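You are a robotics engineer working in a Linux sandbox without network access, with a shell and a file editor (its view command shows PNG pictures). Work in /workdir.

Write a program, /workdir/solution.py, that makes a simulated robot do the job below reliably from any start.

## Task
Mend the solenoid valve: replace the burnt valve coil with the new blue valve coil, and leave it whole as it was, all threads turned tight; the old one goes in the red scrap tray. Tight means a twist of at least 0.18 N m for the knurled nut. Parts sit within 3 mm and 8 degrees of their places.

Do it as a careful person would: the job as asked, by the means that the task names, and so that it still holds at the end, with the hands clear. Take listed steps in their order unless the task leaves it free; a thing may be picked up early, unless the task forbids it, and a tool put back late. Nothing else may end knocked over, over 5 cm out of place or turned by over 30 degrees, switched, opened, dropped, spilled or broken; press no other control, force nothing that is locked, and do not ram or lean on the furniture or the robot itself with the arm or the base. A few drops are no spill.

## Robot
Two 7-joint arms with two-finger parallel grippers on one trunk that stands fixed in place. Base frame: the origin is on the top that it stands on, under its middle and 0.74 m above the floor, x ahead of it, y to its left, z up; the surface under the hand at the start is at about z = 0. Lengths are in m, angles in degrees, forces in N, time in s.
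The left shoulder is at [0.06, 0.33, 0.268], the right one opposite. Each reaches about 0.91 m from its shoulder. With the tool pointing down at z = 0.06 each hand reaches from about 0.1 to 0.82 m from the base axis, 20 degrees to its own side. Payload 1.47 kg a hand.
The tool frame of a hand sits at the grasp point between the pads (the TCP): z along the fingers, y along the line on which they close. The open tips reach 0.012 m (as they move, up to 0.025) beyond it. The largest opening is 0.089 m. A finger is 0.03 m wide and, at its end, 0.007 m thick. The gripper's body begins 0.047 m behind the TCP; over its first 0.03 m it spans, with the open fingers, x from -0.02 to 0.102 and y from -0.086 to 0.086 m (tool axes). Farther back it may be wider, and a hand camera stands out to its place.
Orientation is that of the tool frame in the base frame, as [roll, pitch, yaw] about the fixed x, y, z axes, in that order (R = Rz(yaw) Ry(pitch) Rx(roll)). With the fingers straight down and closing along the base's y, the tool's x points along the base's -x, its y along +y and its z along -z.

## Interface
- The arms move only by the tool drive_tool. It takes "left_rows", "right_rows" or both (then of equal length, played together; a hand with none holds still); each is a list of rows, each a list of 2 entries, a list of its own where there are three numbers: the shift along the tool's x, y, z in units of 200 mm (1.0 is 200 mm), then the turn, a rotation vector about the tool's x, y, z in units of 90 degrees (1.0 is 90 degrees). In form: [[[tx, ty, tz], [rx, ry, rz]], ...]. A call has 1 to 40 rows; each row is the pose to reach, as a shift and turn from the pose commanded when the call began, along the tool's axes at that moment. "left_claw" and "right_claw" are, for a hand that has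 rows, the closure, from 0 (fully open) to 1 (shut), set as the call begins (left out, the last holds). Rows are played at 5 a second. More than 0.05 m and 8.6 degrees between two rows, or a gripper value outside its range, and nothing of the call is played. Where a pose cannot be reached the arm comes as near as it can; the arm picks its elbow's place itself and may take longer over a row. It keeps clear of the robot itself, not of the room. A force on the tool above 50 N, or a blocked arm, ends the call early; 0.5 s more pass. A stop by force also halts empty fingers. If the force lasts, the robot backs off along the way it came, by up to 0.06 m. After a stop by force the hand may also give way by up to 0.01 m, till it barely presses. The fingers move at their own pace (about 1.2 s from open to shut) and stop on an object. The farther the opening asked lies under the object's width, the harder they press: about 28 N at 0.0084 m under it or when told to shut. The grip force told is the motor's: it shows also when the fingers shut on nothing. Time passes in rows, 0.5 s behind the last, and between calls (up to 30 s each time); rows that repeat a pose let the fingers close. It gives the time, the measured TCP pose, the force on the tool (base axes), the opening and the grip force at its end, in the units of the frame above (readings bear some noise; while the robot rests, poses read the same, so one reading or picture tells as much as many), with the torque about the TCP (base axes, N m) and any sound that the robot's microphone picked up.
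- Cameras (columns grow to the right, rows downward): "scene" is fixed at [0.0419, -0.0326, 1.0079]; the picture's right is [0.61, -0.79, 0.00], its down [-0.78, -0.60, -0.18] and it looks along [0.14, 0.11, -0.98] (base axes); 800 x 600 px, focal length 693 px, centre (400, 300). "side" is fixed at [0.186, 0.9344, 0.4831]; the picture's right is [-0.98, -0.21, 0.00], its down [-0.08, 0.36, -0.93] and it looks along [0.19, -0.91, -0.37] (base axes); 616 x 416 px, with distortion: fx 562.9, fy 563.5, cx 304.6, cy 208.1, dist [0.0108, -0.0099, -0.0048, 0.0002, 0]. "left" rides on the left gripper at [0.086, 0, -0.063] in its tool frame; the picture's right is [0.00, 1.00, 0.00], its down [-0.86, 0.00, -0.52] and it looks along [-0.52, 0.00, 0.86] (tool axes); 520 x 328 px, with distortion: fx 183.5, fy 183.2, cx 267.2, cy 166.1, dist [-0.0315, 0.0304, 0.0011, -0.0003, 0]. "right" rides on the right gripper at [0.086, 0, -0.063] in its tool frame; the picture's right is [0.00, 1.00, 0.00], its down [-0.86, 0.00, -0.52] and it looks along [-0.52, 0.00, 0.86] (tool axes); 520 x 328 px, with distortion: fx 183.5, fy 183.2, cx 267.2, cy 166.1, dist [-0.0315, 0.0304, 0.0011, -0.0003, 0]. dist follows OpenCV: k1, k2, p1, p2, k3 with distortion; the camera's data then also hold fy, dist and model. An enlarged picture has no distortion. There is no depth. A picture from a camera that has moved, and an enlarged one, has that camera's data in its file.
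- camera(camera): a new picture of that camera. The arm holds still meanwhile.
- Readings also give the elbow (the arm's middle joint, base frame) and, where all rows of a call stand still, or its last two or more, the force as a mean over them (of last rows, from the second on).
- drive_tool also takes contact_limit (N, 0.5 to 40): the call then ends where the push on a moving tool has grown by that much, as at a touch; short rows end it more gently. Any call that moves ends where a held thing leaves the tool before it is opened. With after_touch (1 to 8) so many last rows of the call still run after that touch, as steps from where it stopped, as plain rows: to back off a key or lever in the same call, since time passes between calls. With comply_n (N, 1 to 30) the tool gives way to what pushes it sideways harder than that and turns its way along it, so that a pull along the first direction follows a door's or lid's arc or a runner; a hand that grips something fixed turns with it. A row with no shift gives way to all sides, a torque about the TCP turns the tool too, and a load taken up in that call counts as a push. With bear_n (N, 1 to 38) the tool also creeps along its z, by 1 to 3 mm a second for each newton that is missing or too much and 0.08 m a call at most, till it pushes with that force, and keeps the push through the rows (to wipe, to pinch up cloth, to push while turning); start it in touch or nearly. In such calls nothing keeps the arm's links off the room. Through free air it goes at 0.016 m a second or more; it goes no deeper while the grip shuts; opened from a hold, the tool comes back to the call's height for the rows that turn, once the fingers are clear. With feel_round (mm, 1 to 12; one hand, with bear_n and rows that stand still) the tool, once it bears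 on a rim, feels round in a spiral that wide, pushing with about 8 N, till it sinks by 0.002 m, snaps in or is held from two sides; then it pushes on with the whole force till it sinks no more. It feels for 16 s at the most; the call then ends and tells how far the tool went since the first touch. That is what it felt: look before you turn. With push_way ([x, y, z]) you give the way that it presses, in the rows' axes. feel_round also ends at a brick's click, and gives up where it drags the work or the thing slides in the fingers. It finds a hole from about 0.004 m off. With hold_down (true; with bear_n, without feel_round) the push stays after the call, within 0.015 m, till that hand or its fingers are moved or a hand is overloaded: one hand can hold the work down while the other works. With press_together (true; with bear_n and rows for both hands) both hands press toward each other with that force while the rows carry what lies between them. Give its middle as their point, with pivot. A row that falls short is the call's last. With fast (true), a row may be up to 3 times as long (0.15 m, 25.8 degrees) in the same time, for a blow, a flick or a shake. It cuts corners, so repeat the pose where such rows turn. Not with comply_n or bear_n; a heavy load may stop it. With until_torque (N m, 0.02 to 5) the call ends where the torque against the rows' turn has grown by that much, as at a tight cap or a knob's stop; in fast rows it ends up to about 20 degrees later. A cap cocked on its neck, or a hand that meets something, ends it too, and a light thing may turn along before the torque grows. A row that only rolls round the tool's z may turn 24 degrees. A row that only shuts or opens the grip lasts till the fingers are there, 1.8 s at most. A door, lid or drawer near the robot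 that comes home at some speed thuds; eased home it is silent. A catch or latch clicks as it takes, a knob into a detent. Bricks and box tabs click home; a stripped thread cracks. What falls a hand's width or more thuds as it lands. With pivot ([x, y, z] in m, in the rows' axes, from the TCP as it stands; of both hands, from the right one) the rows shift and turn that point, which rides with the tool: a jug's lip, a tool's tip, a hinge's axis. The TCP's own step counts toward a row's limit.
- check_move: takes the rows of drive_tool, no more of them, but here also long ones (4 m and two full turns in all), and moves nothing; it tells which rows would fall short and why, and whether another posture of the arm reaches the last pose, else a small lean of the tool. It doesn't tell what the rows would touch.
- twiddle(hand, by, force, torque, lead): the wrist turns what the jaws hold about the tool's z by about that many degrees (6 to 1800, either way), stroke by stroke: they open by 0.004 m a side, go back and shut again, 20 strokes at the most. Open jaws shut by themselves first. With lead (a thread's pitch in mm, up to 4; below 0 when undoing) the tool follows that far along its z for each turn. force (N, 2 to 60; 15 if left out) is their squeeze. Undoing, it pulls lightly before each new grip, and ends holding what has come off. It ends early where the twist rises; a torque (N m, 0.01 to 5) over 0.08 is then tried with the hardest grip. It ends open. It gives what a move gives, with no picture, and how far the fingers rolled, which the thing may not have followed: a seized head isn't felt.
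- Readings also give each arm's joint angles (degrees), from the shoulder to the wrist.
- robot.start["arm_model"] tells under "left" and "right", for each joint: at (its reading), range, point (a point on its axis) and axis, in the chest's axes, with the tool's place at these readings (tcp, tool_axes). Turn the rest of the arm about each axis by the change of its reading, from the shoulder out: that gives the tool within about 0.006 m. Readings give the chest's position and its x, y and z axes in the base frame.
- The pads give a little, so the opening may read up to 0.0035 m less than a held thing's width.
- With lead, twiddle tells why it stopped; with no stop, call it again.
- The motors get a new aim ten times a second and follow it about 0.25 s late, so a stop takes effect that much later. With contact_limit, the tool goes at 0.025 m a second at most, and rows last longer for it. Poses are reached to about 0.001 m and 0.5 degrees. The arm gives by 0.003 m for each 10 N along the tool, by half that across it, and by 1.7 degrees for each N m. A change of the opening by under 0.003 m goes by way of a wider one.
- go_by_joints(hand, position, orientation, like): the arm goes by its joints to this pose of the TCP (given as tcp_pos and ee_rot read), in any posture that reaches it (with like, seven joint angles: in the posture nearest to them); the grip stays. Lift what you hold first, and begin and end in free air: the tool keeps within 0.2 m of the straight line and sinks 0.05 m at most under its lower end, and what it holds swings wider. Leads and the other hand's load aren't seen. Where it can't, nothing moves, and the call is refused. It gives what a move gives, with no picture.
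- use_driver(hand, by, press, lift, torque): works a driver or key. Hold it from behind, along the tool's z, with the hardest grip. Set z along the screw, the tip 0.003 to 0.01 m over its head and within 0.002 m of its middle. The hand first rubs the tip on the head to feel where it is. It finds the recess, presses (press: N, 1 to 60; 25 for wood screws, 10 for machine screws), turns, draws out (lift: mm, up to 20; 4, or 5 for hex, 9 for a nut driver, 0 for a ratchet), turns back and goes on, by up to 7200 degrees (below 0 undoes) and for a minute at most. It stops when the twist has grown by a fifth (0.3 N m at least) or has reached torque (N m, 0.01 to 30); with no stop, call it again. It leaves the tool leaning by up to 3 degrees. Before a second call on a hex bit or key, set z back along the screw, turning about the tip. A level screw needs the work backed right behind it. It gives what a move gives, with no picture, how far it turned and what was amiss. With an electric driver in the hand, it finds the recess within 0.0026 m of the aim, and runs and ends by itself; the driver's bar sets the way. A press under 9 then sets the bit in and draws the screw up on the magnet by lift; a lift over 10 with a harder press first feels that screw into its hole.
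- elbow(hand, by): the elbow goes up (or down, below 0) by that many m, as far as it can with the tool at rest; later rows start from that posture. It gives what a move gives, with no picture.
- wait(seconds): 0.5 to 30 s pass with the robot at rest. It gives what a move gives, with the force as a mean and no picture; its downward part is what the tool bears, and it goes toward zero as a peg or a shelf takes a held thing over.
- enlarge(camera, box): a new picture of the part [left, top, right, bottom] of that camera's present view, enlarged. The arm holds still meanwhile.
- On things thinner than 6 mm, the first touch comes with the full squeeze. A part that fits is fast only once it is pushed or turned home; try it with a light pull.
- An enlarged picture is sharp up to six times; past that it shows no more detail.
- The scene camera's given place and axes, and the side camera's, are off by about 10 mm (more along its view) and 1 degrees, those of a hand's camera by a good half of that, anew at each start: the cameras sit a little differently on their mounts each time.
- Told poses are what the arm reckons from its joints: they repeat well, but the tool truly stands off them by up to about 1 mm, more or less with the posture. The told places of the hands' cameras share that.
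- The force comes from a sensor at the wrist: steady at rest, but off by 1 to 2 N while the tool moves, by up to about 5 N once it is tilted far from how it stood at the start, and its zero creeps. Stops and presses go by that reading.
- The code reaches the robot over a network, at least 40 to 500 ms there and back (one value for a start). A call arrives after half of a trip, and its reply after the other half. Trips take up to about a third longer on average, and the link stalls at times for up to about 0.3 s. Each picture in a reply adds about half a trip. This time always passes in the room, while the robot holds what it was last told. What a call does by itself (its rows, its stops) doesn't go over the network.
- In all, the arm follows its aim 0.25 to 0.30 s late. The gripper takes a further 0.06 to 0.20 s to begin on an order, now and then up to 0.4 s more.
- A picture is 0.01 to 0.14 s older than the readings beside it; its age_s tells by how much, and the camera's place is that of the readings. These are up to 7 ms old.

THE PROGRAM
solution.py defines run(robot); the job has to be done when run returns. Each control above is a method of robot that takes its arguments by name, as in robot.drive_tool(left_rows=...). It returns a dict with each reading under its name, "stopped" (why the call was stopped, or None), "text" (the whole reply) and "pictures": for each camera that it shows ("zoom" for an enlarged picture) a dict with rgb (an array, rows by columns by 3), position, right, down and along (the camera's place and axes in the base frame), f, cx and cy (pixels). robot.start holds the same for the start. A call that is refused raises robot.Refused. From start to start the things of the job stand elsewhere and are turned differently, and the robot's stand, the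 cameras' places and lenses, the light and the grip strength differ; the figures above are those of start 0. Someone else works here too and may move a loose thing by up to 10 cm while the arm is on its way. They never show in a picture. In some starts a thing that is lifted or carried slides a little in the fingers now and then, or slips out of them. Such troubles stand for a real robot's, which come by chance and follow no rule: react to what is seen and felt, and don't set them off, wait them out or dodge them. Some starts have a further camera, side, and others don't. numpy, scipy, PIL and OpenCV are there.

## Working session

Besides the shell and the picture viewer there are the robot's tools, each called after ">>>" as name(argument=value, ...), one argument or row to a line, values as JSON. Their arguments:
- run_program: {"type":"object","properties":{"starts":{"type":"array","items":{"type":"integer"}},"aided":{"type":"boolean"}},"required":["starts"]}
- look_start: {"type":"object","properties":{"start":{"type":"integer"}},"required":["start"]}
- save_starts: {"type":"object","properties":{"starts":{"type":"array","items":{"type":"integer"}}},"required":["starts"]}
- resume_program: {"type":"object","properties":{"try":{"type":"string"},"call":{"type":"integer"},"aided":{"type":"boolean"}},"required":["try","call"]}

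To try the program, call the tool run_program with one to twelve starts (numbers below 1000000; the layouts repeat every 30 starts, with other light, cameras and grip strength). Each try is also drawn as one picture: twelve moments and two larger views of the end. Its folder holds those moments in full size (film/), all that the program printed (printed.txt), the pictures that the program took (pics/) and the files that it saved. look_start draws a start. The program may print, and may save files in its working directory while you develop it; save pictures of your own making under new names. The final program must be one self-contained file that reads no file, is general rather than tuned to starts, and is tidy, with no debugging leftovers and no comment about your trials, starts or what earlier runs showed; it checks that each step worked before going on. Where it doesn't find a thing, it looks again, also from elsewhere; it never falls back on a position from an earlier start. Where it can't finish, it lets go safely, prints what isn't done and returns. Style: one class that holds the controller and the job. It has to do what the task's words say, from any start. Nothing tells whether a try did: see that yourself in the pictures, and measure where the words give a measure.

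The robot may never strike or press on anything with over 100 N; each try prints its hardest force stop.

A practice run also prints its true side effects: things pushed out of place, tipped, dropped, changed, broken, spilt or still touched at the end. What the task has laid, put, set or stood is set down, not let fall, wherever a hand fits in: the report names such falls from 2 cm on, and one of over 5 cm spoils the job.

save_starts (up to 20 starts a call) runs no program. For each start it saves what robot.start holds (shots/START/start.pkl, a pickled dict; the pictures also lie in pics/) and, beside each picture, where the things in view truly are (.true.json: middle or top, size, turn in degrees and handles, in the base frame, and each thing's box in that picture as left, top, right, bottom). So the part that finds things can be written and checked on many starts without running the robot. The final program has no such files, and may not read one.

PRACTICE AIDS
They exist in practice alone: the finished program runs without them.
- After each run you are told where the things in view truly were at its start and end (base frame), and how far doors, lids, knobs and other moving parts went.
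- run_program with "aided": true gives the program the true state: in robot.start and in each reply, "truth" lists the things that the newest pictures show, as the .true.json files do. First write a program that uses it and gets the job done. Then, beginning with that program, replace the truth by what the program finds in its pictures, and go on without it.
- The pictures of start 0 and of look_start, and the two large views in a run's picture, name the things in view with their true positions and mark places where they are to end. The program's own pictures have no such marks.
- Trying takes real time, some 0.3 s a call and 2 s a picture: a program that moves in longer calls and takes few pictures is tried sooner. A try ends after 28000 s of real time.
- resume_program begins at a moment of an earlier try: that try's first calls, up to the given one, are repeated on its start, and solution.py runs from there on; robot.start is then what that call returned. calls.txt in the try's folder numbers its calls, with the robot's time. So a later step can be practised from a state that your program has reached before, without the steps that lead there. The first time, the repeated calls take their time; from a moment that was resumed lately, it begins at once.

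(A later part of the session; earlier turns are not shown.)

```bash
cd /workdir; cat > tab.py <<'E'
import json,pickle,glob,os
for s in range(30):
    d=pickle.load(open(f'shots/{s}/start.pkl','rb'))
    T={}
    for f in glob.glob(f'shots/{s}/pics/*.true.json'):
        for t in json.load(open(f))['things']:
            if 'centre' in t:
                T.setdefault(t['name'],t).setdefault('cams',[]).append(os.path.basename(f)[4:-10])
    print('==',s,d['left_tcp_pos'],d['left_ee_rot'],d['right_tcp_pos'],d['right_ee_rot'],d['chest position'],list(d['pictures']), d['pictures']['scene']['position'], d['pictures']['scene']['f'],d['pictures']['scene']['along'])
    for n,t in sorted(T.items()):
        print('   ',n.ljust(18),t['centre'],t['size'],t['yaw'],t['tilt'],t['foot_top_z'],t['cams'])
E
python3 tab.py
```

```text
== 0 [0.4494, 0.4569, 0.271] [-180.0, 0.0, -179.9] [0.3905, -0.0301, 0.314] [180.0, 0.0, -179.9] [0.0, 0.0, 0.2681] ['scene', 'right', 'left', 'side'] [ 0.0419 -0.0326  1.0079] 692.9 [ 0.1433  0.1095 -0.9836]
    blue valve coil    [0.311, 0.31, 0.018] [0.04, 0.047, 0.038] 108.0 90 [-0.01, 0.047] ['side', 'scene', 'right', 'left']
    burnt valve coil   [0.182, 0.079, 0.069] [0.04, 0.047, 0.038] -105.0 0 [0.05, 0.088] ['side', 'scene', 'right', 'left']
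    knurled nut        [0.186, 0.078, 0.095] [0.028, 0.028, 0.015] -105.0 0 [0.088, 0.103] ['side', 'scene', 'right', 'left']
    red scrap tray     [0.241, -0.117, 0.015] [0.13, 0.13, 0.03] -85.0 0 [0.0, 0.03] ['side', 'scene', 'right', 'left']
    solenoid valve     [0.186, 0.078, 0.049] [0.14, 0.1, 0.097] -105.0 0 [0.0, 0.097] ['side', 'scene', 'right', 'left']
    spares board       [0.233, 0.286, 0.005] [0.1, 0.1, 0.01] -74.0 0 [0.0, 0.01] ['side', 'scene', 'right', 'left']
    valve leaflet      [0.539, 0.079, 0.133] [0.42, 0.193, 0.265] -82.0 0 [0.0, 0.265] ['side', 'scene', 'right', 'left']
== 1 [0.3564, 0.2955, 0.331] [179.9, 0.0, -179.9] [0.4809, -0.0979, 0.3244] [180.0, 0.0, 180.0] [0.0, 0.0, 0.2681] ['scene', 'right', 'left', 'side'] [0.2133 0.5414 0.8211] 706.1 [-0.0321 -0.5742 -0.8181]
    blue valve coil    [0.227, 0.295, 0.019] [0.04, 0.047, 0.038] -84.0 0 [0.0, 0.038] ['side', 'scene', 'right', 'left']
    burnt valve coil   [0.149, 0.031, 0.069] [0.04, 0.047, 0.038] -82.0 0 [0.05, 0.088] ['side', 'scene', 'right', 'left']
    knurled nut        [0.153, 0.032, 0.095] [0.028, 0.028, 0.015] -82.0 0 [0.088, 0.103] ['side', 'scene', 'right', 'left']
    solenoid valve     [0.153, 0.032, 0.049] [0.14, 0.1, 0.097] -82.0 0 [0.0, 0.097] ['side', 'scene', 'right', 'left']
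    spares board       [0.174, 0.232, 0.005] [0.1, 0.1, 0.01] -102.0 0 [0.0, 0.01] ['side', 'scene', 'right', 'left']
    valve leaflet      [0.458, 0.087, 0.133] [0.42, 0.193, 0.265] -87.0 0 [0.0, 0.265] ['side', 'scene', 'right', 'left']
== 2 [0.3447, 0.3834, 0.3341] [180.0, 0.0, -180.0] [0.4555, 0.0816, 0.2883] [-180.0, 0.0, -179.9] [-0.0001, -0.0001, 0.2681] ['scene', 'right', 'left', 'side'] [-0.0553 -0.2839  0.8178] 647.6 [ 0.3021  0.5281 -0.7936]
    blue valve coil    [0.221, 0.331, 0.024] [0.04, 0.047, 0.038] 13.0 26 [-0.004, 0.052] ['side', 'scene', 'right', 'left']
    burnt valve coil   [0.188, 0.163, 0.069] [0.04, 0.047, 0.038] -101.0 0 [0.05, 0.088] ['side', 'scene', 'right', 'left']
    knurled nut        [0.191, 0.162, 0.095] [0.028, 0.028, 0.015] -101.0 0 [0.088, 0.103] ['side', 'scene', 'right', 'left']
    red scrap tray     [0.175, -0.06, 0.015] [0.13, 0.13, 0.03] -104.0 0 [0.0, 0.03] ['side', 'scene', 'right', 'left']
    solenoid valve     [0.191, 0.162, 0.049] [0.14, 0.1, 0.097] -101.0 0 [0.0, 0.097] ['side', 'scene', 'right', 'left']
    spares board       [0.195, 0.392, 0.005] [0.1, 0.1, 0.01] -80.0 0 [0.0, 0.01] ['side', 'scene', 'right', 'left']
    valve leaflet      [0.463, 0.313, 0.133] [0.42, 0.193, 0.265] -84.0 0 [0.0, 0.265] ['side', 'scene', 'right', 'left']
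== 3 [0.4125, 0.4497, 0.2787] [-180.0, 0.0, -179.9] [0.388, 0.0553, 0.2894] [-180.0, 0.1, -179.9] [-0.0001, 0.0, 0.2681] ['scene', 'right', 'left', 'side'] [ 0.5886 -0.2524  0.8188] 824.2 [-0.3207  0.381  -0.8672]
    blue valve coil    [0.385, 0.451, 0.019] [0.04, 0.047, 0.038] 75.0 0 [0.0, 0.038] ['side', 'scene', 'right', 'left']
    burnt valve coil   [0.385, 0.173, 0.069] [0.04, 0.047, 0.038] -82.0 0 [0.05, 0.088] ['side', 'scene', 'right', 'left']
    knurled nut        [0.389, 0.174, 0.095] [0.028, 0.028, 0.015] -82.0 0 [0.088, 0.103] ['side', 'scene', 'right', 'left']
    red scrap tray     [0.344, -0.053, 0.015] [0.13, 0.13, 0.03] -69.0 0 [0.0, 0.03] ['side', 'scene', 'right', 'left']
    solenoid valve     [0.389, 0.174, 0.049] [0.14, 0.1, 0.097] -82.0 0 [0.0, 0.097] ['side', 'scene', 'right', 'left']
    spares board       [0.302, 0.423, 0.005] [0.1, 0.1, 0.01] -99.0 0 [0.0, 0.01] ['side', 'scene', 'right', 'left']
    valve leaflet      [0.588, 0.204, 0.133] [0.42, 0.193, 0.265] -86.0 0 [0.0, 0.265] ['side', 'scene', 'right', 'left']
== 4 [0.4004, 0.2314, 0.3076] [-180.0, 0.0, 179.9] [0.4504, -0.1065, 0.2695] [180.0, 0.0, -180.0] [0.0, 0.0, 0.2681] ['scene', 'right', 'left', 'side'] [-0.2623 -0.2907  0.6763] 824.2 [ 0.6259  0.443  -0.6418]
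    blue valve coil    [0.286, 0.185, 0.019] [0.04, 0.047, 0.038] -38.0 0 [0.0, 0.038] ['side', 'scene', 'right', 'left']
    burnt valve coil   [0.205, 0.045, 0.069] [0.04, 0.047, 0.038] -104.0 0 [0.05, 0.088] ['side', 'scene', 'right', 'left']
    knurled nut        [0.208, 0.044, 0.095] [0.028, 0.028, 0.015] -104.0 0 [0.088, 0.103] ['side', 'scene', 'right', 'left']
    red scrap tray     [0.244, -0.143, 0.015] [0.13, 0.13, 0.03] -88.0 0 [0.0, 0.03] ['side', 'scene', 'right', 'left']
    solenoid valve     [0.208, 0.044, 0.049] [0.14, 0.1, 0.097] -104.0 0 [0.0, 0.097] ['side', 'scene', 'right', 'left']
    spares board       [0.261, 0.324, 0.005] [0.1, 0.1, 0.01] -93.0 0 [0.0, 0.01] ['side', 'scene', 'right', 'left']
    valve leaflet      [0.502, -0.014, 0.133] [0.42, 0.193, 0.265] -107.0 0 [0.0, 0.265] ['side', 'scene', 'right', 'left']
== 5 [0.3842, 0.2577, 0.312] [179.9, 0.1, -179.9] [0.3811, -0.0901, 0.3008] [-180.0, 0.0, -180.0] [-0.0001, -0.0001, 0.2681] ['scene', 'right', 'left', 'side'] [-0.0776  0.5686  0.7451] 824.2 [ 0.4089 -0.6368 -0.6537]
    blue valve coil    [0.225, 0.037, 0.019] [0.04, 0.047, 0.038] -167.0 0 [0.0, 0.038] ['side', 'scene', 'right', 'left']
    burnt valve coil   [0.336, 0.129, 0.069] [0.04, 0.047, 0.038] -96.0 0 [0.05, 0.088] ['side', 'scene', 'right', 'left']
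    knurled nut        [0.34, 0.129, 0.095] [0.028, 0.028, 0.015] -96.0 0 [0.088, 0.103] ['side', 'scene', 'right', 'left']
    red scrap tray     [0.276, -0.147, 0.015] [0.13, 0.13, 0.03] -107.0 0 [0.0, 0.03] ['side', 'scene', 'right', 'left']
    solenoid valve     [0.34, 0.129, 0.049] [0.14, 0.1, 0.097] -96.0 0 [0.0, 0.097] ['side', 'scene', 'right', 'left']
    spares board       [0.268, 0.313, 0.005] [0.1, 0.1, 0.01] -83.0 0 [0.0, 0.01] ['side', 'scene', 'right', 'left']
    valve leaflet      [0.548, 0.145, 0.133] [0.42, 0.193, 0.265] -95.0 0 [0.0, 0.265] ['side', 'scene', 'right', 'left']
== 6 [0.3348, 0.3192, 0.3611] [-180.0, -0.1, -180.0] [0.3892, 0.0387, 0.2908] [-180.0, 0.0, -180.0] [-0.0, -0.0001, 0.2679] ['scene', 'right', 'left', 'side'] [-0.2143 -0.3227  0.6975] 782.4 [ 0.5434  0.5547 -0.6301]
    blue valve coil    [0.185, 0.157, 0.019] [0.04, 0.047, 0.038] 48.0 0 [0.0, 0.038] ['side', 'scene', 'right', 'left']
    burnt valve coil   [0.337, 0.193, 0.069] [0.04, 0.047, 0.038] -112.0 0 [0.05, 0.088] ['side', 'scene', 'right', 'left']
    knurled nut        [0.34, 0.192, 0.095] [0.028, 0.028, 0.015] -112.0 0 [0.088, 0.103] ['side', 'scene', 'right', 'left']
    red scrap tray     [0.256, -0.05, 0.015] [0.13, 0.13, 0.03] -122.0 0 [0.0, 0.03] ['side', 'scene', 'right', 'left']
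    solenoid valve     [0.34, 0.192, 0.049] [0.14, 0.1, 0.097] -112.0 0 [0.0, 0.097] ['side', 'scene', 'right', 'left']
    spares board       [0.262, 0.409, 0.005] [0.1, 0.1, 0.01] -107.0 0 [0.0, 0.01] ['side', 'scene', 'right', 'left']
    valve leaflet      [0.562, 0.093, 0.133] [0.42, 0.193, 0.265] -89.0 0 [0.0, 0.265] ['side', 'scene', 'right', 'left']
== 7 [0.3954, 0.4658, 0.299] [-180.0, 0.0, 180.0] [0.3844, 0.0753, 0.3628] [-180.0, 0.1, -179.7] [0.0001, -0.0001, 0.2679] ['scene', 'right', 'left', 'side'] [0.3262 1.195  0.7333] 824.2 [-0.044  -0.8559 -0.5152]
    blue valve coil    [0.359, 0.441, 0.024] [0.04, 0.047, 0.038] 152.0 23 [-0.004, 0.051] ['side', 'scene', 'right', 'left']
    burnt valve coil   [0.236, 0.196, 0.069] [0.04, 0.047, 0.038] -117.0 0 [0.05, 0.088] ['side', 'scene', 'right', 'left']
    knurled nut        [0.24, 0.194, 0.095] [0.028, 0.028, 0.015] -117.0 0 [0.088, 0.103] ['side', 'scene', 'right', 'left']
    red scrap tray     [0.259, -0.017, 0.015] [0.13, 0.13, 0.03] -59.0 0 [0.0, 0.03] ['side', 'scene', 'right', 'left']
    solenoid valve     [0.24, 0.194, 0.049] [0.14, 0.1, 0.097] -117.0 0 [0.0, 0.097] ['side', 'scene', 'right', 'left']
    spares board       [0.307, 0.379, 0.005] [0.1, 0.1, 0.01] -88.0 0 [0.0, 0.01] ['side', 'scene', 'right', 'left']
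    valve leaflet      [0.558, 0.312, 0.133] [0.42, 0.193, 0.265] -76.0 0 [0.0, 0.265] ['side', 'scene', 'right', 'left']
== 8 [0.3654, 0.1405, 0.3456] [180.0, 0.0, -179.9] [0.4287, -0.2547, 0.3557] [-179.8, 0.0, -180.0] [0.0, -0.0002, 0.268] ['scene', 'right', 'left', 'side'] [-0.028  -0.5086  0.7984] 813.1 [ 0.4039  0.5389 -0.7392]
    blue valve coil    [0.243, 0.28, 0.024] [0.04, 0.047, 0.038] -131.0 21 [-0.005, 0.053] ['side', 'scene', 'right', 'left']
    burnt valve coil   [0.31, -0.053, 0.069] [0.04, 0.047, 0.038] -84.0 0 [0.05, 0.088] ['side', 'scene', 'right', 'left']
    knurled nut        [0.314, -0.052, 0.095] [0.028, 0.028, 0.015] -84.0 0 [0.088, 0.103] ['side', 'scene', 'right', 'left']
    red scrap tray     [0.314, -0.231, 0.015] [0.13, 0.13, 0.03] -109.0 0 [0.0, 0.03] ['side', 'scene', 'right', 'left']
    solenoid valve     [0.314, -0.052, 0.049] [0.14, 0.1, 0.097] -84.0 0 [0.0, 0.097] ['side', 'scene', 'right', 'left']
    spares board       [0.221, 0.212, 0.005] [0.1, 0.1, 0.01] -89.0 0 [0.0, 0.01] ['side', 'scene', 'right', 'left']
    valve leaflet      [0.539, -0.066, 0.133] [0.42, 0.193, 0.265] -95.0 0 [0.0, 0.265] ['side', 'scene', 'right', 'left']
== 9 [0.375, 0.5196, 0.3233] [-180.0, 0.0, -179.9] [0.4582, 0.0649, 0.2643] [-180.0, 0.0, 180.0] [0.0001, 0.0, 0.2678] ['scene', 'right', 'left', 'side'] [-0.0966 -0.3604  0.7139] 745.9 [ 0.3255  0.7    -0.6356]
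    blue valve coil    [0.209, 0.403, 0.029] [0.04, 0.047, 0.038] -175.0 0 [0.01, 0.048] ['side', 'scene', 'right', 'left']
    burnt valve coil   [0.24, 0.197, 0.069] [0.04, 0.047, 0.038] -107.0 0 [0.05, 0.088] ['side', 'scene', 'right', 'left']
    knurled nut        [0.244, 0.196, 0.095] [0.028, 0.028, 0.015] -107.0 0 [0.088, 0.103] ['side', 'scene', 'right', 'left']
    red scrap tray     [0.225, -0.053, 0.015] [0.13, 0.13, 0.03] -73.0 0 [0.0, 0.03] ['side', 'scene', 'right', 'left']
    solenoid valve     [0.244, 0.196, 0.049] [0.14, 0.1, 0.097] -107.0 0 [0.0, 0.097] ['side', 'scene', 'right', 'left']
    spares board       [0.267, 0.387, 0.005] [0.1, 0.1, 0.01] -66.0 0 [0.0, 0.01] ['side', 'scene', 'right', 'left']
    valve leaflet      [0.508, 0.246, 0.133] [0.42, 0.193, 0.265] -92.0 0 [0.0, 0.265] ['side', 'scene', 'right', 'left']
== 10 [0.366, 0.2834, 0.3533] [-179.9, -0.1, -180.0] [0.3882, -0.0496, 0.3444] [180.0, -0.1, -179.9] [0.0001, -0.0002, 0.2679] ['scene', 'right', 'left', 'side'] [-0.0564  0.5045  0.816 ] 824.2 [ 0.3018 -0.5862 -0.7519]
    blue valve coil    [0.343, 0.134, 0.019] [0.04, 0.047, 0.038] 167.0 0 [0.0, 0.038] ['side', 'scene', 'right', 'left']
    burnt valve coil   [0.182, 0.101, 0.069] [0.04, 0.047, 0.038] -120.0 0 [0.05, 0.088] ['side', 'scene', 'right', 'left']
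    knurled nut        [0.185, 0.099, 0.095] [0.028, 0.028, 0.015] -120.0 0 [0.088, 0.103] ['side', 'scene', 'right', 'left']
    red scrap tray     [0.272, -0.109, 0.015] [0.13, 0.13, 0.03] -78.0 0 [0.0, 0.03] ['side', 'scene', 'right', 'left']
    solenoid valve     [0.185, 0.099, 0.049] [0.14, 0.1, 0.097] -120.0 0 [0.0, 0.097] ['side', 'scene', 'right', 'left']
    spares board       [0.257, 0.29, 0.005] [0.1, 0.1, 0.01] -86.0 0 [0.0, 0.01] ['side', 'scene', 'right', 'left']
    valve leaflet      [0.563, -0.01, 0.133] [0.42, 0.193, 0.265] -82.0 0 [0.0, 0.265] ['side', 'scene', 'right', 'left']
== 11 [0.3329, 0.2061, 0.3593] [-180.0, 0.0, -179.9] [0.3714, -0.1233, 0.3084] [180.0, 0.0, -179.9] [0.0001, -0.0001, 0.2679] ['scene', 'right', 'left', 'side'] [0.3856 0.9191 1.0031] 824.2 [-0.0632 -0.6649 -0.7443]
    blue valve coil    [0.229, 0.215, 0.019] [0.04, 0.047, 0.038] 71.0 0 [0.0, 0.038] ['side', 'scene', 'right', 'left']
    burnt valve coil   [0.155, 0.042, 0.069] [0.04, 0.047, 0.038] -114.0 0 [0.05, 0.088] ['side', 'scene', 'right', 'left']
    knurled nut        [0.158, 0.04, 0.095] [0.028, 0.028, 0.015] -114.0 0 [0.088, 0.103] ['side', 'scene', 'right', 'left']
    red scrap tray     [0.281, -0.19, 0.015] [0.13, 0.13, 0.03] -116.0 0 [0.0, 0.03] ['side', 'scene', 'right', 'left']
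    solenoid valve     [0.158, 0.04, 0.049] [0.14, 0.1, 0.097] -114.0 0 [0.0, 0.097] ['side', 'scene', 'right', 'left']
    spares board       [0.305, 0.199, 0.005] [0.1, 0.1, 0.01] -96.0 0 [0.0, 0.01] ['side', 'scene', 'right', 'left']
    valve leaflet      [0.59, 0.146, 0.133] [0.42, 0.193, 0.265] -97.0 0 [0.0, 0.265] ['side', 'scene', 'right', 'left']
== 12 [0.4708, 0.4441, 0.3289] [-180.0, 0.0, 180.0] [0.3902, -0.0293, 0.3125] [-180.0, -0.1, 179.9] [0.0001, 0.0001, 0.2681] ['scene', 'right', 'left', 'side'] [-0.0909 -0.0008  0.774 ] 331.5 [ 0.445  -0.0051 -0.8955]
    blue valve coil    [0.217, 0.262, 0.029] [0.04, 0.047, 0.038] 6.0 0 [0.01, 0.048] ['side', 'scene', 'right', 'left']
    burnt valve coil   [0.189, 0.074, 0.069] [0.04, 0.047, 0.038] -45.0 0 [0.05, 0.088] ['side', 'scene', 'right', 'left']
    knurled nut        [0.191, 0.077, 0.095] [0.028, 0.028, 0.015] -45.0 0 [0.088, 0.103] ['side', 'scene', 'right', 'left']
    red scrap tray     [0.236, -0.108, 0.015] [0.13, 0.13, 0.03] -101.0 0 [0.0, 0.03] ['side', 'scene', 'right', 'left']
    solenoid valve     [0.191, 0.077, 0.049] [0.14, 0.1, 0.097] -45.0 0 [0.0, 0.097] ['side', 'scene', 'right', 'left']
    spares board       [0.255, 0.25, 0.005] [0.1, 0.1, 0.01] -115.0 0 [0.0, 0.01] ['side', 'scene', 'right', 'left']
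    valve leaflet      [0.513, -0.067, 0.133] [0.42, 0.193, 0.265] -84.0 0 [0.0, 0.265] ['side', 'scene', 'right', 'left']
== 13 [0.43, 0.171, 0.3011] [180.0, 0.1, -180.0] [0.4343, -0.1587, 0.2638] [180.0, -0.1, 180.0] [-0.0, 0.0001, 0.268] ['scene', 'right', 'left', 'side'] [0.0346 0.6954 0.6013] 824.2 [ 0.3656 -0.7702 -0.5226]
    blue valve coil    [0.205, 0.134, 0.019] [0.04, 0.047, 0.038] 21.0 0 [0.0, 0.038] ['side', 'scene', 'right', 'left']
    burnt valve coil   [0.364, 0.04, 0.069] [0.04, 0.047, 0.038] -72.0 0 [0.05, 0.088] ['side', 'scene', 'right', 'left']
    knurled nut        [0.368, 0.041, 0.095] [0.028, 0.028, 0.015] -72.0 0 [0.088, 0.103] ['side', 'scene', 'right', 'left']
    red scrap tray     [0.279, -0.2, 0.015] [0.13, 0.13, 0.03] -116.0 0 [0.0, 0.03] ['side', 'scene', 'right', 'left']
    solenoid valve     [0.368, 0.041, 0.049] [0.14, 0.1, 0.097] -72.0 0 [0.0, 0.097] ['side', 'scene', 'right', 'left']
    spares board       [0.316, 0.228, 0.005] [0.1, 0.1, 0.01] -84.0 0 [0.0, 0.01] ['side', 'scene', 'right', 'left']
    valve leaflet      [0.578, 0.11, 0.133] [0.42, 0.193, 0.265] -90.0 0 [0.0, 0.265] ['side', 'scene', 'right', 'left']
== 14 [0.4019, 0.2285, 0.3146] [179.9, -0.1, -180.0] [0.3742, -0.1167, 0.3476] [180.0, 0.0, 179.9] [-0.0001, 0.0001, 0.268] ['scene', 'right', 'left', 'side'] [ 0.4895 -0.5447  0.7009] 660.0 [-0.3592  0.5947 -0.7192]
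< truncated lines 113-127 >
...     [0.547, 0.18, 0.133] [0.42, 0.193, 0.265] -90.0 0 [0.0, 0.265] ['side', 'scene', 'right', 'left']
== 16 [0.3689, 0.5148, 0.3676] [180.0, 0.0, 180.0] [0.3871, 0.058, 0.3129] [-180.0, 0.0, -179.9] [0.0, -0.0, 0.268] ['scene', 'right', 'left', 'side'] [ 0.0097 -0.2528  0.8574] 583.0 [ 0.2718  0.5415 -0.7956]
    blue valve coil    [0.234, 0.476, 0.019] [0.04, 0.047, 0.038] 142.0 0 [0.0, 0.038] ['side', 'scene', 'right', 'left']
    burnt valve coil   [0.26, 0.195, 0.069] [0.04, 0.047, 0.038] -89.0 0 [0.05, 0.088] ['side', 'scene', 'right', 'left']
    knurled nut        [0.263, 0.195, 0.095] [0.028, 0.028, 0.015] -89.0 0 [0.088, 0.103] ['side', 'scene', 'right', 'left']
    red scrap tray     [0.232, -0.045, 0.015] [0.13, 0.13, 0.03] -83.0 0 [0.0, 0.03] ['side', 'scene', 'right', 'left']
    solenoid valve     [0.263, 0.195, 0.049] [0.14, 0.1, 0.097] -89.0 0 [0.0, 0.097] ['side', 'scene', 'right', 'left']
    spares board       [0.257, 0.357, 0.005] [0.1, 0.1, 0.01] -115.0 0 [0.0, 0.01] ['side', 'scene', 'right', 'left']
    valve leaflet      [0.51, 0.32, 0.133] [0.42, 0.193, 0.265] -84.0 0 [0.0, 0.265] ['side', 'scene', 'right', 'left']
== 17 [0.4038, 0.2997, 0.3631] [-180.0, 0.2, 179.9] [0.3892, -0.0431, 0.3305] [-180.0, 0.0, 180.0] [-0.0001, -0.0, 0.268] ['scene', 'right', 'left', 'side'] [0.0627 0.6719 0.6369] 824.2 [ 0.3656 -0.6785 -0.6371]
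    blue valve coil    [0.207, 0.221, 0.019] [0.04, 0.047, 0.038] -170.0 0 [0.0, 0.038] ['side', 'scene', 'right', 'left']
    burnt valve coil   [0.27, 0.064, 0.069] [0.04, 0.047, 0.038] -68.0 0 [0.05, 0.088] ['side', 'scene', 'right', 'left']
    knurled nut        [0.273, 0.066, 0.095] [0.028, 0.028, 0.015] -68.0 0 [0.088, 0.103] ['side', 'scene', 'right', 'left']
    red scrap tray     [0.3, -0.167, 0.015] [0.13, 0.13, 0.03] -77.0 0 [0.0, 0.03] ['side', 'scene', 'right', 'left']
    solenoid valve     [0.273, 0.066, 0.049] [0.14, 0.1, 0.097] -68.0 0 [0.0, 0.097] ['side', 'scene', 'right', 'left']
    spares board       [0.328, 0.265, 0.005] [0.1, 0.1, 0.01] -124.0 0 [0.0, 0.01] ['side', 'scene', 'right', 'left']
    valve leaflet      [0.599, 0.053, 0.133] [0.42, 0.193, 0.265] -89.0 0 [0.0, 0.265] ['side', 'scene', 'right', 'left']
== 18 [0.3301, 0.3241, 0.3635] [-180.0, 0.0, 180.0] [0.459, 0.0615, 0.2766] [180.0, 0.0, 179.9] [0.0001, -0.0001, 0.2681] ['scene', 'right', 'left', 'side'] [-0.1895 -0.2714  0.822 ] 747.3 [ 0.4216  0.5163 -0.7454]
    blue valve coil    [0.11, 0.22, 0.019] [0.04, 0.047, 0.038] -2.0 0 [0.0, 0.038] ['side', 'scene', 'right', 'left']
    burnt valve coil   [0.226, 0.134, 0.069] [0.04, 0.047, 0.038] -79.0 0 [0.05, 0.088] ['side', 'scene', 'right', 'left']
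    knurled nut        [0.229, 0.134, 0.095] [0.028, 0.028, 0.015] -79.0 0 [0.088, 0.103] ['side', 'scene', 'right', 'left']
    red scrap tray     [0.265, -0.112, 0.015] [0.13, 0.13, 0.03] -76.0 0 [0.0, 0.03] ['side', 'scene', 'right', 'left']
    solenoid valve     [0.229, 0.134, 0.049] [0.14, 0.1, 0.097] -79.0 0 [0.0, 0.097] ['side', 'scene', 'right', 'left']
    spares board       [0.213, 0.302, 0.005] [0.1, 0.1, 0.01] -107.0 0 [0.0, 0.01] ['side', 'scene', 'right', 'left']
    valve leaflet      [0.501, 0.114, 0.133] [0.42, 0.193, 0.265] -89.0 0 [0.0, 0.265] ['side', 'scene', 'right', 'left']
== 19 [0.4029, 0.5297, 0.3165] [-179.9, 0.0, -180.0] [0.4624, 0.0118, 0.3309] [-179.9, 0.2, -180.0] [0.0001, 0.0001, 0.2681] ['scene', 'right', 'left', 'side'] [-0.0169  0.8507  0.681 ] 824.2 [ 0.4581 -0.6905 -0.5598]
    blue valve coil    [0.371, 0.367, 0.019] [0.04, 0.047, 0.038] -59.0 0 [0.0, 0.038] ['side', 'scene', 'right', 'left']
    burnt valve coil   [0.279, 0.166, 0.069] [0.04, 0.047, 0.038] -121.0 0 [0.05, 0.088] ['side', 'scene', 'right', 'left']
    knurled nut        [0.283, 0.164, 0.095] [0.028, 0.028, 0.015] -121.0 0 [0.088, 0.103] ['side', 'scene', 'right', 'left']
    red scrap tray     [0.255, -0.024, 0.015] [0.13, 0.13, 0.03] -95.0 0 [0.0, 0.03] ['side', 'scene', 'right', 'left']
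    solenoid valve     [0.283, 0.164, 0.049] [0.14, 0.1, 0.097] -121.0 0 [0.0, 0.097] ['side', 'scene', 'right', 'left']
    spares board       [0.322, 0.426, 0.005] [0.1, 0.1, 0.01] -117.0 0 [0.0, 0.01] ['side', 'scene', 'right', 'left']
    valve leaflet      [0.554, 0.086, 0.133] [0.42, 0.193, 0.265] -83.0 0 [0.0, 0.265] ['side', 'scene', 'right', 'left']
== 20 [0.3772, 0.1059, 0.316] [180.0, 0.0, 180.0] [0.3573, -0.1611, 0.3523] [-180.0, 0.1, 180.0] [0.0001, -0.0, 0.2681] ['scene', 'right', 'left', 'side'] [ 0.572  -0.4532  0.8016] 656.2 [-0.3545  0.456  -0.8163]
    blue valve coil    [0.262, 0.225, 0.024] [0.04, 0.047, 0.038] 154.0 22 [-0.005, 0.053] ['side', 'scene', 'right', 'left']
    burnt valve coil   [0.283, -0.017, 0.069] [0.04, 0.047, 0.038] -93.0 0 [0.05, 0.088] ['side', 'scene', 'right', 'left']
    knurled nut        [0.287, -0.017, 0.095] [0.028, 0.028, 0.015] -93.0 0 [0.088, 0.103] ['side', 'scene', 'right', 'left']
    red scrap tray     [0.338, -0.233, 0.015] [0.13, 0.13, 0.03] -107.0 0 [0.0, 0.03] ['side', 'scene', 'right', 'left']
    solenoid valve     [0.287, -0.017, 0.049] [0.14, 0.1, 0.097] -93.0 0 [0.0, 0.097] ['side', 'scene', 'right', 'left']
    spares board       [0.277, 0.158, 0.005] [0.1, 0.1, 0.01] -90.0 0 [0.0, 0.01] ['side', 'scene', 'right', 'left']
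    valve leaflet      [0.56, -0.027, 0.133] [0.42, 0.193, 0.265] -91.0 0 [0.0, 0.265] ['side', 'scene', 'right', 'left']
== 21 [0.434, 0.4717, 0.2853] [-180.0, 0.0, -179.9] [0.3899, 0.0358, 0.3009] [180.0, 0.0, -179.9] [0.0, -0.0001, 0.2681] ['scene', 'right', 'left', 'side'] [0.0797 0.7961 0.6699] 824.2 [ 0.4109 -0.7002 -0.5839]
    blue valve coil    [0.396, 0.33, 0.023] [0.04, 0.047, 0.038] 76.0 18 [-0.004, 0.05] ['side', 'scene', 'right', 'left']
    burnt valve coil   [0.355, 0.169, 0.069] [0.04, 0.047, 0.038] -129.0 0 [0.05, 0.088] ['side', 'scene', 'right', 'left']
    knurled nut        [0.358, 0.167, 0.095] [0.028, 0.028, 0.015] -129.0 0 [0.088, 0.103] ['side', 'scene', 'right', 'left']
    red scrap tray     [0.367, -0.046, 0.015] [0.13, 0.13, 0.03] -75.0 0 [0.0, 0.03] ['side', 'scene', 'right', 'left']
    solenoid valve     [0.358, 0.167, 0.049] [0.14, 0.1, 0.097] -129.0 0 [0.0, 0.097] ['side', 'scene', 'right', 'left']
    spares board       [0.32, 0.366, 0.005] [0.1, 0.1, 0.01] -83.0 0 [0.0, 0.01] ['side', 'scene', 'right', 'left']
    valve leaflet      [0.58, 0.205, 0.133] [0.42, 0.193, 0.265] -88.0 0 [0.0, 0.265] ['side', 'scene', 'right', 'left']
== 22 [0.3795, 0.5165, 0.3075] [-180.0, 0.0, -179.9] [0.385, 0.0697, 0.3313] [-180.0, 0.0, -180.0] [0.0001, 0.0, 0.268] ['scene', 'right', 'left', 'side'] [-0.1864 -0.3438  0.7497] 802.5 [ 0.4759  0.5976 -0.6453]
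    blue valve coil    [0.339, 0.351, 0.025] [0.04, 0.047, 0.038] -41.0 19 [-0.003, 0.053] ['side', 'scene', 'right', 'left']
    burnt valve coil   [0.181, 0.162, 0.069] [0.04, 0.047, 0.038] -53.0 0 [0.05, 0.088] ['side', 'scene', 'right', 'left']
    knurled nut        [0.184, 0.164, 0.095] [0.028, 0.028, 0.015] -53.0 0 [0.088, 0.103] ['side', 'scene', 'right', 'left']
    red scrap tray     [0.276, -0.113, 0.015] [0.13, 0.13, 0.03] -119.0 0 [0.0, 0.03] ['side', 'scene', 'right', 'left']
    solenoid valve     [0.184, 0.164, 0.049] [0.14, 0.1, 0.097] -53.0 0 [0.0, 0.097] ['side', 'scene', 'right', 'left']
    spares board       [0.275, 0.363, 0.005] [0.1, 0.1, 0.01] -93.0 0 [0.0, 0.01] ['side', 'scene', 'right', 'left']
    valve leaflet      [0.59, 0.174, 0.133] [0.42, 0.193, 0.265] -99.0 0 [0.0, 0.265] ['side', 'scene', 'right', 'left']
== 23 [0.3776, 0.2676, 0.3635] [180.0, 0.0, 180.0] [0.387, -0.0606, 0.331] [180.0, 0.0, 180.0] [-0.0001, 0.0001, 0.268] ['scene', 'right', 'left', 'side'] [-0.1453 -0.3308  0.769 ] 794.5 [ 0.4988  0.5157 -0.6966]
    blue valve coil    [0.239, 0.043, 0.019] [0.04, 0.047, 0.038] 178.0 0 [0.0, 0.038] ['side', 'scene', 'right', 'left']
    burnt valve coil   [0.344, 0.145, 0.069] [0.04, 0.047, 0.038] -100.0 0 [0.05, 0.088] ['side', 'scene', 'right', 'left']
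    knurled nut        [0.348, 0.144, 0.095] [0.028, 0.028, 0.015] -100.0 0 [0.088, 0.103] ['side', 'scene', 'right', 'left']
    red scrap tray     [0.279, -0.09, 0.015] [0.13, 0.13, 0.03] -94.0 0 [0.0, 0.03] ['side', 'scene', 'right', 'left']
    solenoid valve     [0.348, 0.144, 0.049] [0.14, 0.1, 0.097] -100.0 0 [0.0, 0.097] ['side', 'scene', 'right', 'left']
    spares board       [0.201, 0.317, 0.005] [0.1, 0.1, 0.01] -55.0 0 [0.0, 0.01] ['side', 'scene', 'right', 'left']
    valve leaflet      [0.548, 0.167, 0.133] [0.42, 0.193, 0.265] -93.0 0 [0.0, 0.265] ['side', 'scene', 'right', 'left']
== 24 [0.3405, 0.1926, 0.3611] [180.0, 0.0, 180.0] [0.375, -0.1129, 0.3116] [180.0, 0.0, -180.0] [-0.0, 0.0, 0.2678] ['scene', 'right', 'left', 'side'] [-0.1538 -0.3743  0.7563] 824.2 [ 0.4697  0.5481 -0.692 ]
    blue valve coil    [0.272, 0.197, 0.019] [0.04, 0.047, 0.038] 177.0 0 [0.0, 0.038] ['side', 'scene', 'right', 'left']
    burnt valve coil   [0.291, 0.056, 0.069] [0.04, 0.047, 0.038] -126.0 0 [0.05, 0.088] ['side', 'scene', 'right', 'left']
    knurled nut        [0.294, 0.053, 0.095] [0.028, 0.028, 0.015] -126.0 0 [0.088, 0.103] ['side', 'scene', 'right', 'left']
    red scrap tray     [0.253, -0.153, 0.015] [0.13, 0.13, 0.03] -68.0 0 [0.0, 0.03] ['side', 'scene', 'right', 'left']
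    solenoid valve     [0.294, 0.053, 0.049] [0.14, 0.1, 0.097] -126.0 0 [0.0, 0.097] ['side', 'scene', 'right', 'left']
    spares board       [0.232, 0.318, 0.005] [0.1, 0.1, 0.01] -112.0 0 [0.0, 0.01] ['side', 'scene', 'right', 'left']
    valve leaflet      [0.499, 0.056, 0.133] [0.42, 0.193, 0.265] -93.0 0 [0.0, 0.265] ['side', 'scene', 'right', 'left']
== 25 [0.3569, 0.2945, 0.3523] [180.0, 0.0, -180.0] [0.3795, -0.0959, 0.2972] [-180.0, 0.0, -179.9] [0.0002, 0.0001, 0.268] ['scene', 'right', 'left', 'side'] [-0.1024  0.535   0.7175] 797.0 [ 0.4396 -0.6318 -0.6385]
    blue valve coil    [0.23, 0.14, 0.019] [0.04, 0.047, 0.038] 142.0 0 [0.0, 0.038] ['side', 'scene', 'right', 'left']
    burnt valve coil   [0.348, 0.094, 0.069] [0.04, 0.047, 0.038] -96.0 0 [0.05, 0.088] ['side', 'scene', 'right', 'left']
    knurled nut        [0.351, 0.094, 0.095] [0.028, 0.028, 0.015] -96.0 0 [0.088, 0.103] ['side', 'scene', 'right', 'left']
    red scrap tray     [0.225, -0.082, 0.015] [0.13, 0.13, 0.03] -94.0 0 [0.0, 0.03] ['side', 'scene', 'right', 'left']
    solenoid valve     [0.351, 0.094, 0.049] [0.14, 0.1, 0.097] -96.0 0 [0.0, 0.097] ['side', 'scene', 'right', 'left']
    spares board       [0.242, 0.313, 0.005] [0.1, 0.1, 0.01] -100.0 0 [0.0, 0.01] ['side', 'scene', 'right', 'left']
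    valve leaflet      [0.568, 0.105, 0.133] [0.42, 0.193, 0.265] -89.0 0 [0.0, 0.265] ['side', 'scene', 'right', 'left']
== 26 [0.4563, -0.0769, 0.2789] [-180.0, 0.0, 180.0] [0.3344, -0.4999, 0.3571] [-180.0, 0.0, -180.0] [0.0, 0.0, 0.2681] ['scene', 'right', 'left', 'side'] [0.5422 0.473  0.6223] 725.2 [-0.3821 -0.7086 -0.5932]
    blue valve coil    [0.306, 0.13, 0.024] [0.04, 0.047, 0.038] 71.0 17 [-0.001, 0.05] ['side', 'scene', 'right', 'left']
    burnt valve coil   [0.173, -0.202, 0.069] [0.04, 0.047, 0.038] -30.0 0 [0.05, 0.088] ['side', 'scene', 'right', 'left']
    knurled nut        [0.174, -0.198, 0.095] [0.028, 0.028, 0.015] -30.0 0 [0.088, 0.103] ['side', 'scene', 'right', 'left']
    red scrap tray     [0.358, -0.4, 0.015] [0.13, 0.13, 0.03] -94.0 0 [0.0, 0.03] ['side', 'scene', 'right', 'left']
    solenoid valve     [0.174, -0.198, 0.049] [0.14, 0.1, 0.097] -30.0 0 [0.0, 0.097] ['side', 'scene', 'right', 'left']
    spares board       [0.334, 0.059, 0.005] [0.1, 0.1, 0.01] -94.0 0 [0.0, 0.01] ['side', 'scene', 'right', 'left']
    valve leaflet      [0.595, -0.216, 0.133] [0.42, 0.193, 0.265] -91.0 0 [0.0, 0.265] ['side', 'scene', 'right', 'left']
== 27 [0.4332, 0.2593, 0.2764] [-180.0, 0.0, 180.0] [0.3711, -0.125, 0.3222] [-180.0, 0.0, -179.9] [0.0, -0.0001, 0.268] ['scene', 'right', 'left', 'side'] [-0.2086  0.4545  0.7098] 824.2 [ 0.5722 -0.5161 -0.6374]
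    blue valve coil    [0.196, 0.119, 0.019] [0.04, 0.047, 0.038] -170.0 0 [0.0, 0.038] ['side', 'scene', 'right', 'left']
    burnt valve coil   [0.316, 0.072, 0.069] [0.04, 0.047, 0.038] -91.0 0 [0.05, 0.088] ['side', 'scene', 'right', 'left']
    knurled nut        [0.32, 0.072, 0.095] [0.028, 0.028, 0.015] -91.0 0 [0.088, 0.103] ['side', 'scene', 'right', 'left']
    red scrap tray     [0.278, -0.124, 0.015] [0.13, 0.13, 0.03] -107.0 0 [0.0, 0.03] ['side', 'scene', 'right', 'left']
    solenoid valve     [0.32, 0.072, 0.049] [0.14, 0.1, 0.097] -91.0 0 [0.0, 0.097] ['side', 'scene', 'right', 'left']
    spares board       [0.26, 0.272, 0.005] [0.1, 0.1, 0.01] -108.0 0 [0.0, 0.01] ['side', 'scene', 'right', 'left']
    valve leaflet      [0.53, 0.033, 0.133] [0.42, 0.193, 0.265] -89.0 0 [0.0, 0.265] ['side', 'scene', 'right', 'left']
== 28 [0.4078, 0.2197, 0.2652] [-179.8, 0.1, -179.8] [0.3845, -0.0737, 0.3284] [-180.0, -0.1, 179.9] [0.0001, -0.0001, 0.268] ['scene', 'right', 'left', 'side'] [-0.1615  0.3527  0.8357] 824.2 [ 0.5305 -0.3645 -0.7653]
    blue valve coil    [0.297, 0.239, 0.024] [0.04, 0.047, 0.038] -64.0 58 [-0.006, 0.054] ['side', 'scene', 'right', 'left']
    burnt valve coil   [0.232, 0.061, 0.069] [0.04, 0.047, 0.038] -84.0 0 [0.05, 0.088] ['side', 'scene', 'right', 'left']
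    knurled nut        [0.236, 0.061, 0.095] [0.028, 0.028, 0.015] -84.0 0 [0.088, 0.103] ['side', 'scene', 'right', 'left']
    red scrap tray     [0.373, -0.182, 0.015] [0.13, 0.13, 0.03] -68.0 0 [0.0, 0.03] ['side', 'scene', 'right', 'left']
    solenoid valve     [0.236, 0.061, 0.049] [0.14, 0.1, 0.097] -84.0 0 [0.0, 0.097] ['side', 'scene', 'right', 'left']
    spares board       [0.363, 0.28, 0.005] [0.1, 0.1, 0.01] -56.0 0 [0.0, 0.01] ['side', 'scene', 'right', 'left']
    valve leaflet      [0.582, 0.155, 0.133] [0.42, 0.193, 0.265] -86.0 0 [0.0, 0.265] ['side', 'scene', 'right', 'left']
== 29 [0.4203, 0.4229, 0.322] [-180.0, 0.0, 180.0] [0.462, 0.0242, 0.2677] [179.9, 0.0, -179.9] [-0.0, 0.0001, 0.2679] ['scene', 'right', 'left', 'side'] [0.0703 0.7839 0.6469] 824.2 [ 0.3822 -0.7356 -0.5593]
    blue valve coil    [0.298, 0.267, 0.026] [0.04, 0.047, 0.038] 99.0 26 [-0.003, 0.055] ['side', 'scene', 'right', 'left']
    burnt valve coil   [0.26, 0.143, 0.069] [0.04, 0.047, 0.038] -52.0 0 [0.05, 0.088] ['side', 'scene', 'right', 'left']
    knurled nut        [0.263, 0.145, 0.095] [0.028, 0.028, 0.015] -52.0 0 [0.088, 0.103] ['side', 'scene', 'right', 'left']
    red scrap tray     [0.34, -0.117, 0.015] [0.13, 0.13, 0.03] -91.0 0 [0.0, 0.03] ['side', 'scene', 'right', 'left']
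    solenoid valve     [0.263, 0.145, 0.049] [0.14, 0.1, 0.097] -52.0 0 [0.0, 0.097] ['side', 'scene', 'right', 'left']
    spares board       [0.323, 0.335, 0.005] [0.1, 0.1, 0.01] -70.0 0 [0.0, 0.01] ['side', 'scene', 'right', 'left']
    valve leaflet      [0.55, 0.2, 0.133] [0.42, 0.193, 0.265] -99.0 0 [0.0, 0.265] ['side', 'scene', 'right', 'left']
```

```bash
cd /workdir; cat > solution.py <<'E'
def run(robot):
    print([m for m in dir(robot) if not m.startswith('_')])
    print(robot.start.get('truth'))
    for cam,box in [('scene',[398,0,766,233]),('scene',[345,230,478,363]),('scene',[270,100,403,233]),('side',[350,225,470,325]),('side',[270,320,390,400]),('right',[200,105,520,325]),('right',[210,180,360,290]),('right',[300,180,480,290]),('right',[210,110,440,200])]:
        r=robot.enlarge(camera=cam,box=box)
        p=r['pictures']['zoom']
        print({a:(b if a!='rgb' else b.shape) for a,b in p.items()})
    print(r['text'])
    print(r.keys())
E
```

```text
(no output)
```

>>> run_program(
  starts=[0],
  aided=true,
)

```text
start 0: the program ran to its end; ended at 1 s after 9 calls; force stops 0; side effects: none; picture: runs/003_start0/film.png
truly, at the start (base frame, m): solenoid valve middle [0.186, 0.078, 0.049], turned -105.0 degrees; blue valve coil middle [0.311, 0.31, 0.018], turned 108.0 degrees; knurled nut middle [0.186, 0.078, 0.095], turned -105.0 degrees; burnt valve coil middle [0.182, 0.079, 0.069], turned -105.0 degrees; red scrap tray top [0.241, -0.117, 0.004], turned 95.0 degrees; valve leaflet middle [0.539, 0.079, 0.133], turned -82.0 degrees; red scrap tray middle [0.241, -0.117, 0.015], turned -85.0 degrees; spares board middle [0.233, 0.286, 0.005], turned -74.0 degrees
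truly, at the end (base frame, m): solenoid valve middle [0.186, 0.078, 0.049], turned -105.0 degrees; blue valve coil middle [0.311, 0.31, 0.018], turned 108.0 degrees; knurled nut middle [0.186, 0.078, 0.095], turned -105.0 degrees; burnt valve coil middle [0.182, 0.079, 0.069], turned -105.0 degrees; red scrap tray top [0.241, -0.117, 0.004], turned 95.0 degrees; valve leaflet middle [0.539, 0.079, 0.133], turned -82.0 degrees; red scrap tray middle [0.241, -0.117, 0.015], turned -85.0 degrees; spares board middle [0.233, 0.286, 0.005], turned -74.0 degrees
{'position': array([ 0.0419, -0.0326,  1.0079]), 'right': array([ 0.6071, -0.7947,  0.    ]), 'down': array([-0.7816, -0.5971, -0.1803]), 'along': array([ 0.1433,  0.1095, -0.9836]), 'f': 1506.4, 'cx': 4.3, 'cy': 652.2, 'age_s': 0.021, 'rgb': (600, 800, 3)}
{'position': array([ 0.0419, -0.0326,  1.0079]), 'right': array([ 0.6071, -0.7947,  0.    ]), 'down': array([-0.7816, -0.5971, -0.1803]), 'along': array([ 0.1433,  0.1095, -0.9836]), 'f': 3126.0, 'cx': 348.1, 'cy': 315.8, 'age_s': 0.021, 'rgb': (600, 800, 3)}
{'position': array([ 0.0419, -0.0326,  1.0079]), 'right': array([ 0.6071, -0.7947,  0.    ]), 'down': array([-0.7816, -0.5971, -0.1803]), 'along': array([ 0.1433,  0.1095, -0.9836]), 'f': 3126.0, 'cx': 686.5, 'cy': 902.3, 'age_s': 0.031, 'rgb': (600, 800, 3)}
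{'position': array([0.186 , 0.9344, 0.4831]), 'right': array([-0.9781, -0.2079,  0.    ]), 'down': array([-0.0769,  0.3617, -0.9291]), 'along': array([ 0.1932, -0.9088, -0.3698]), 'f': 2340.6, 'cx': -130.5, 'cy': -70.3, 'age_s': 0.014, 'rgb': (417, 616, 3)}
{'position': array([0.186 , 0.9344, 0.4831]), 'right': array([-0.9781, -0.2079,  0.    ]), 'down': array([-0.0769,  0.3617, -0.9291]), 'along': array([ 0.1932, -0.9088, -0.3698]), 'f': 2884.2, 'cx': 177.5, 'cy': -571.5, 'age_s': 0.034, 'rgb': (417, 616, 3)}
{'position': array([ 0.3044, -0.0301,  0.377 ]), 'right': array([-1.e-03,  1.e+00, -3.e-04]), 'down': array([0.8568, 0.001 , 0.5156]), 'along': array([ 5.156e-01,  3.000e-04, -8.568e-01]), 'f': 271.7, 'cx': 130.4, 'cy': 91.4, 'age_s': 0.026, 'rgb': (327, 520, 3)}
{'position': array([ 0.3044, -0.0301,  0.3769]), 'right': array([-1.e-03,  1.e+00, -3.e-04]), 'down': array([0.8568, 0.001 , 0.5156]), 'along': array([ 5.156e-01,  3.000e-04, -8.568e-01]), 'f': 541.4, 'cx': 206.9, 'cy': -41.2, 'age_s': 0.026, 'rgb': (327, 520, 3)}
{'position': array([ 0.3044, -0.0301,  0.3769]), 'right': array([-1.e-03,  1.e+00, -3.e-04]), 'down': array([0.8568, 0.001 , 0.5155]), 'along': array([ 5.155e-01,  3.000e-04, -8.568e-01]), 'f': 536.9, 'cx': -96.3, 'cy': -38.9, 'age_s': 0.016, 'rgb': (327, 520, 3)}
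{'position': array([ 0.3044, -0.0301,  0.3769]), 'right': array([-1.e-03,  1.e+00, -4.e-04]), 'down': array([0.8568, 0.001 , 0.5155]), 'along': array([ 5.155e-01,  3.000e-04, -8.568e-01]), 'f': 412.9, 'cx': 129.2, 'cy': 189.0, 'age_s': 0.025, 'rgb': (327, 520, 3)}
2.25 times; it has an f, cx and cy of its own
dict_keys(['stopped', 'text', '2.25 times; it has an f, cx and cy of its own', 'truth', 'pictures'])
```

```bash
cd /workdir; ls -R runs/003_start0 | head -60; head -c 600 runs/003_start0/printed.txt; cat > mos.py <<'E'
import sys,cv2,numpy as np
def mosaic(files,out,cols=3,w=520,rot=()):
    ims=[]
    for i,f in enumerate(files):
        im=cv2.imread(f) if isinstance(f,str) else f
        if i in rot: im=im[::-1,::-1]
        im=cv2.resize(im,(w,int(im.shape[0]*w/im.shape[1])),interpolation=cv2.INTER_AREA if im.shape[1]>w else cv2.INTER_CUBIC)
        ims.append(im)
    h=max(i.shape[0] for i in ims)
    rows=(len(ims)+cols-1)//cols
    M=np.zeros((rows*h,cols*w,3),np.uint8)
    for k,im in enumerate(ims):
        M[k//cols*h:k//cols*h+im.shape[0],k%cols*w:(k%cols+1)*w]=im
    cv2.imwrite(out,M)
if __name__=='__main__':
    mosaic(sys.argv[4:],sys.argv[1],int(sys.argv[2]),int(sys.argv[3]))
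E
python3 -c "
import glob,mos
f=sorted(glob.glob('runs/003_start0/pics/*zoom*.png'))
mos.mosaic(f,'pics/m.png',3,560,rot=(5,6,7,8))"
```

```text
runs/003_start0:
calls.txt
film
film.png
pics
printed.txt
solution.py

runs/003_start0/film:
00_0s.png
01_0s.png
02_0s.png
03_0s.png
04_0s.png
05_0s.png
06_1s.png
07_1s.png
08_1s.png
09_1s.png
10_1s.png
11_1s.png

runs/003_start0/pics:
000_left.json
000_left.png
000_right.json
000_right.png
000_scene.json
000_scene.png
000_side.json
000_side.png
001_zoom.json
001_zoom.png
002_zoom.json
002_zoom.png
003_zoom.json
003_zoom.png
004_zoom.json
004_zoom.png
005_zoom.json
005_zoom.png
006_zoom.json
006_zoom.png
007_zoom.json
007_zoom.png
008_zoom.json
008_zoom.png
009_zoom.json
009_zoom.png
['Refused', 'start']
[{'name': 'solenoid valve', 'centre': [0.186, 0.078, 0.049], 'size': [0.14, 0.1, 0.097], 'yaw': -105.0, 'tilt': 0, 'foot_top_z': [0.0, 0.097]}, {'name': 'blue valve coil', 'centre': [0.311, 0.31, 0.018], 'size': [0.04, 0.047, 0.038], 'yaw': 108.0, 'tilt': 90, 'foot_top_z': [-0.01, 0.047]}, {'name': 'knurled nut', 'centre': [0.186, 0.078, 0.095], 'size': [0.028, 0.028, 0.015], 'yaw': -105.0, 'tilt': 0, 'foot_top_z': [0.088, 0.103]}, {'name': 'burnt valve coil', 'centre': [0.182, 0.079, 0.069], 'size': [0.04, 0.047, 0.038], 'yaw': -105.0, 'tilt': 0, 'foot_top_z': [0.05, 0.08
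```

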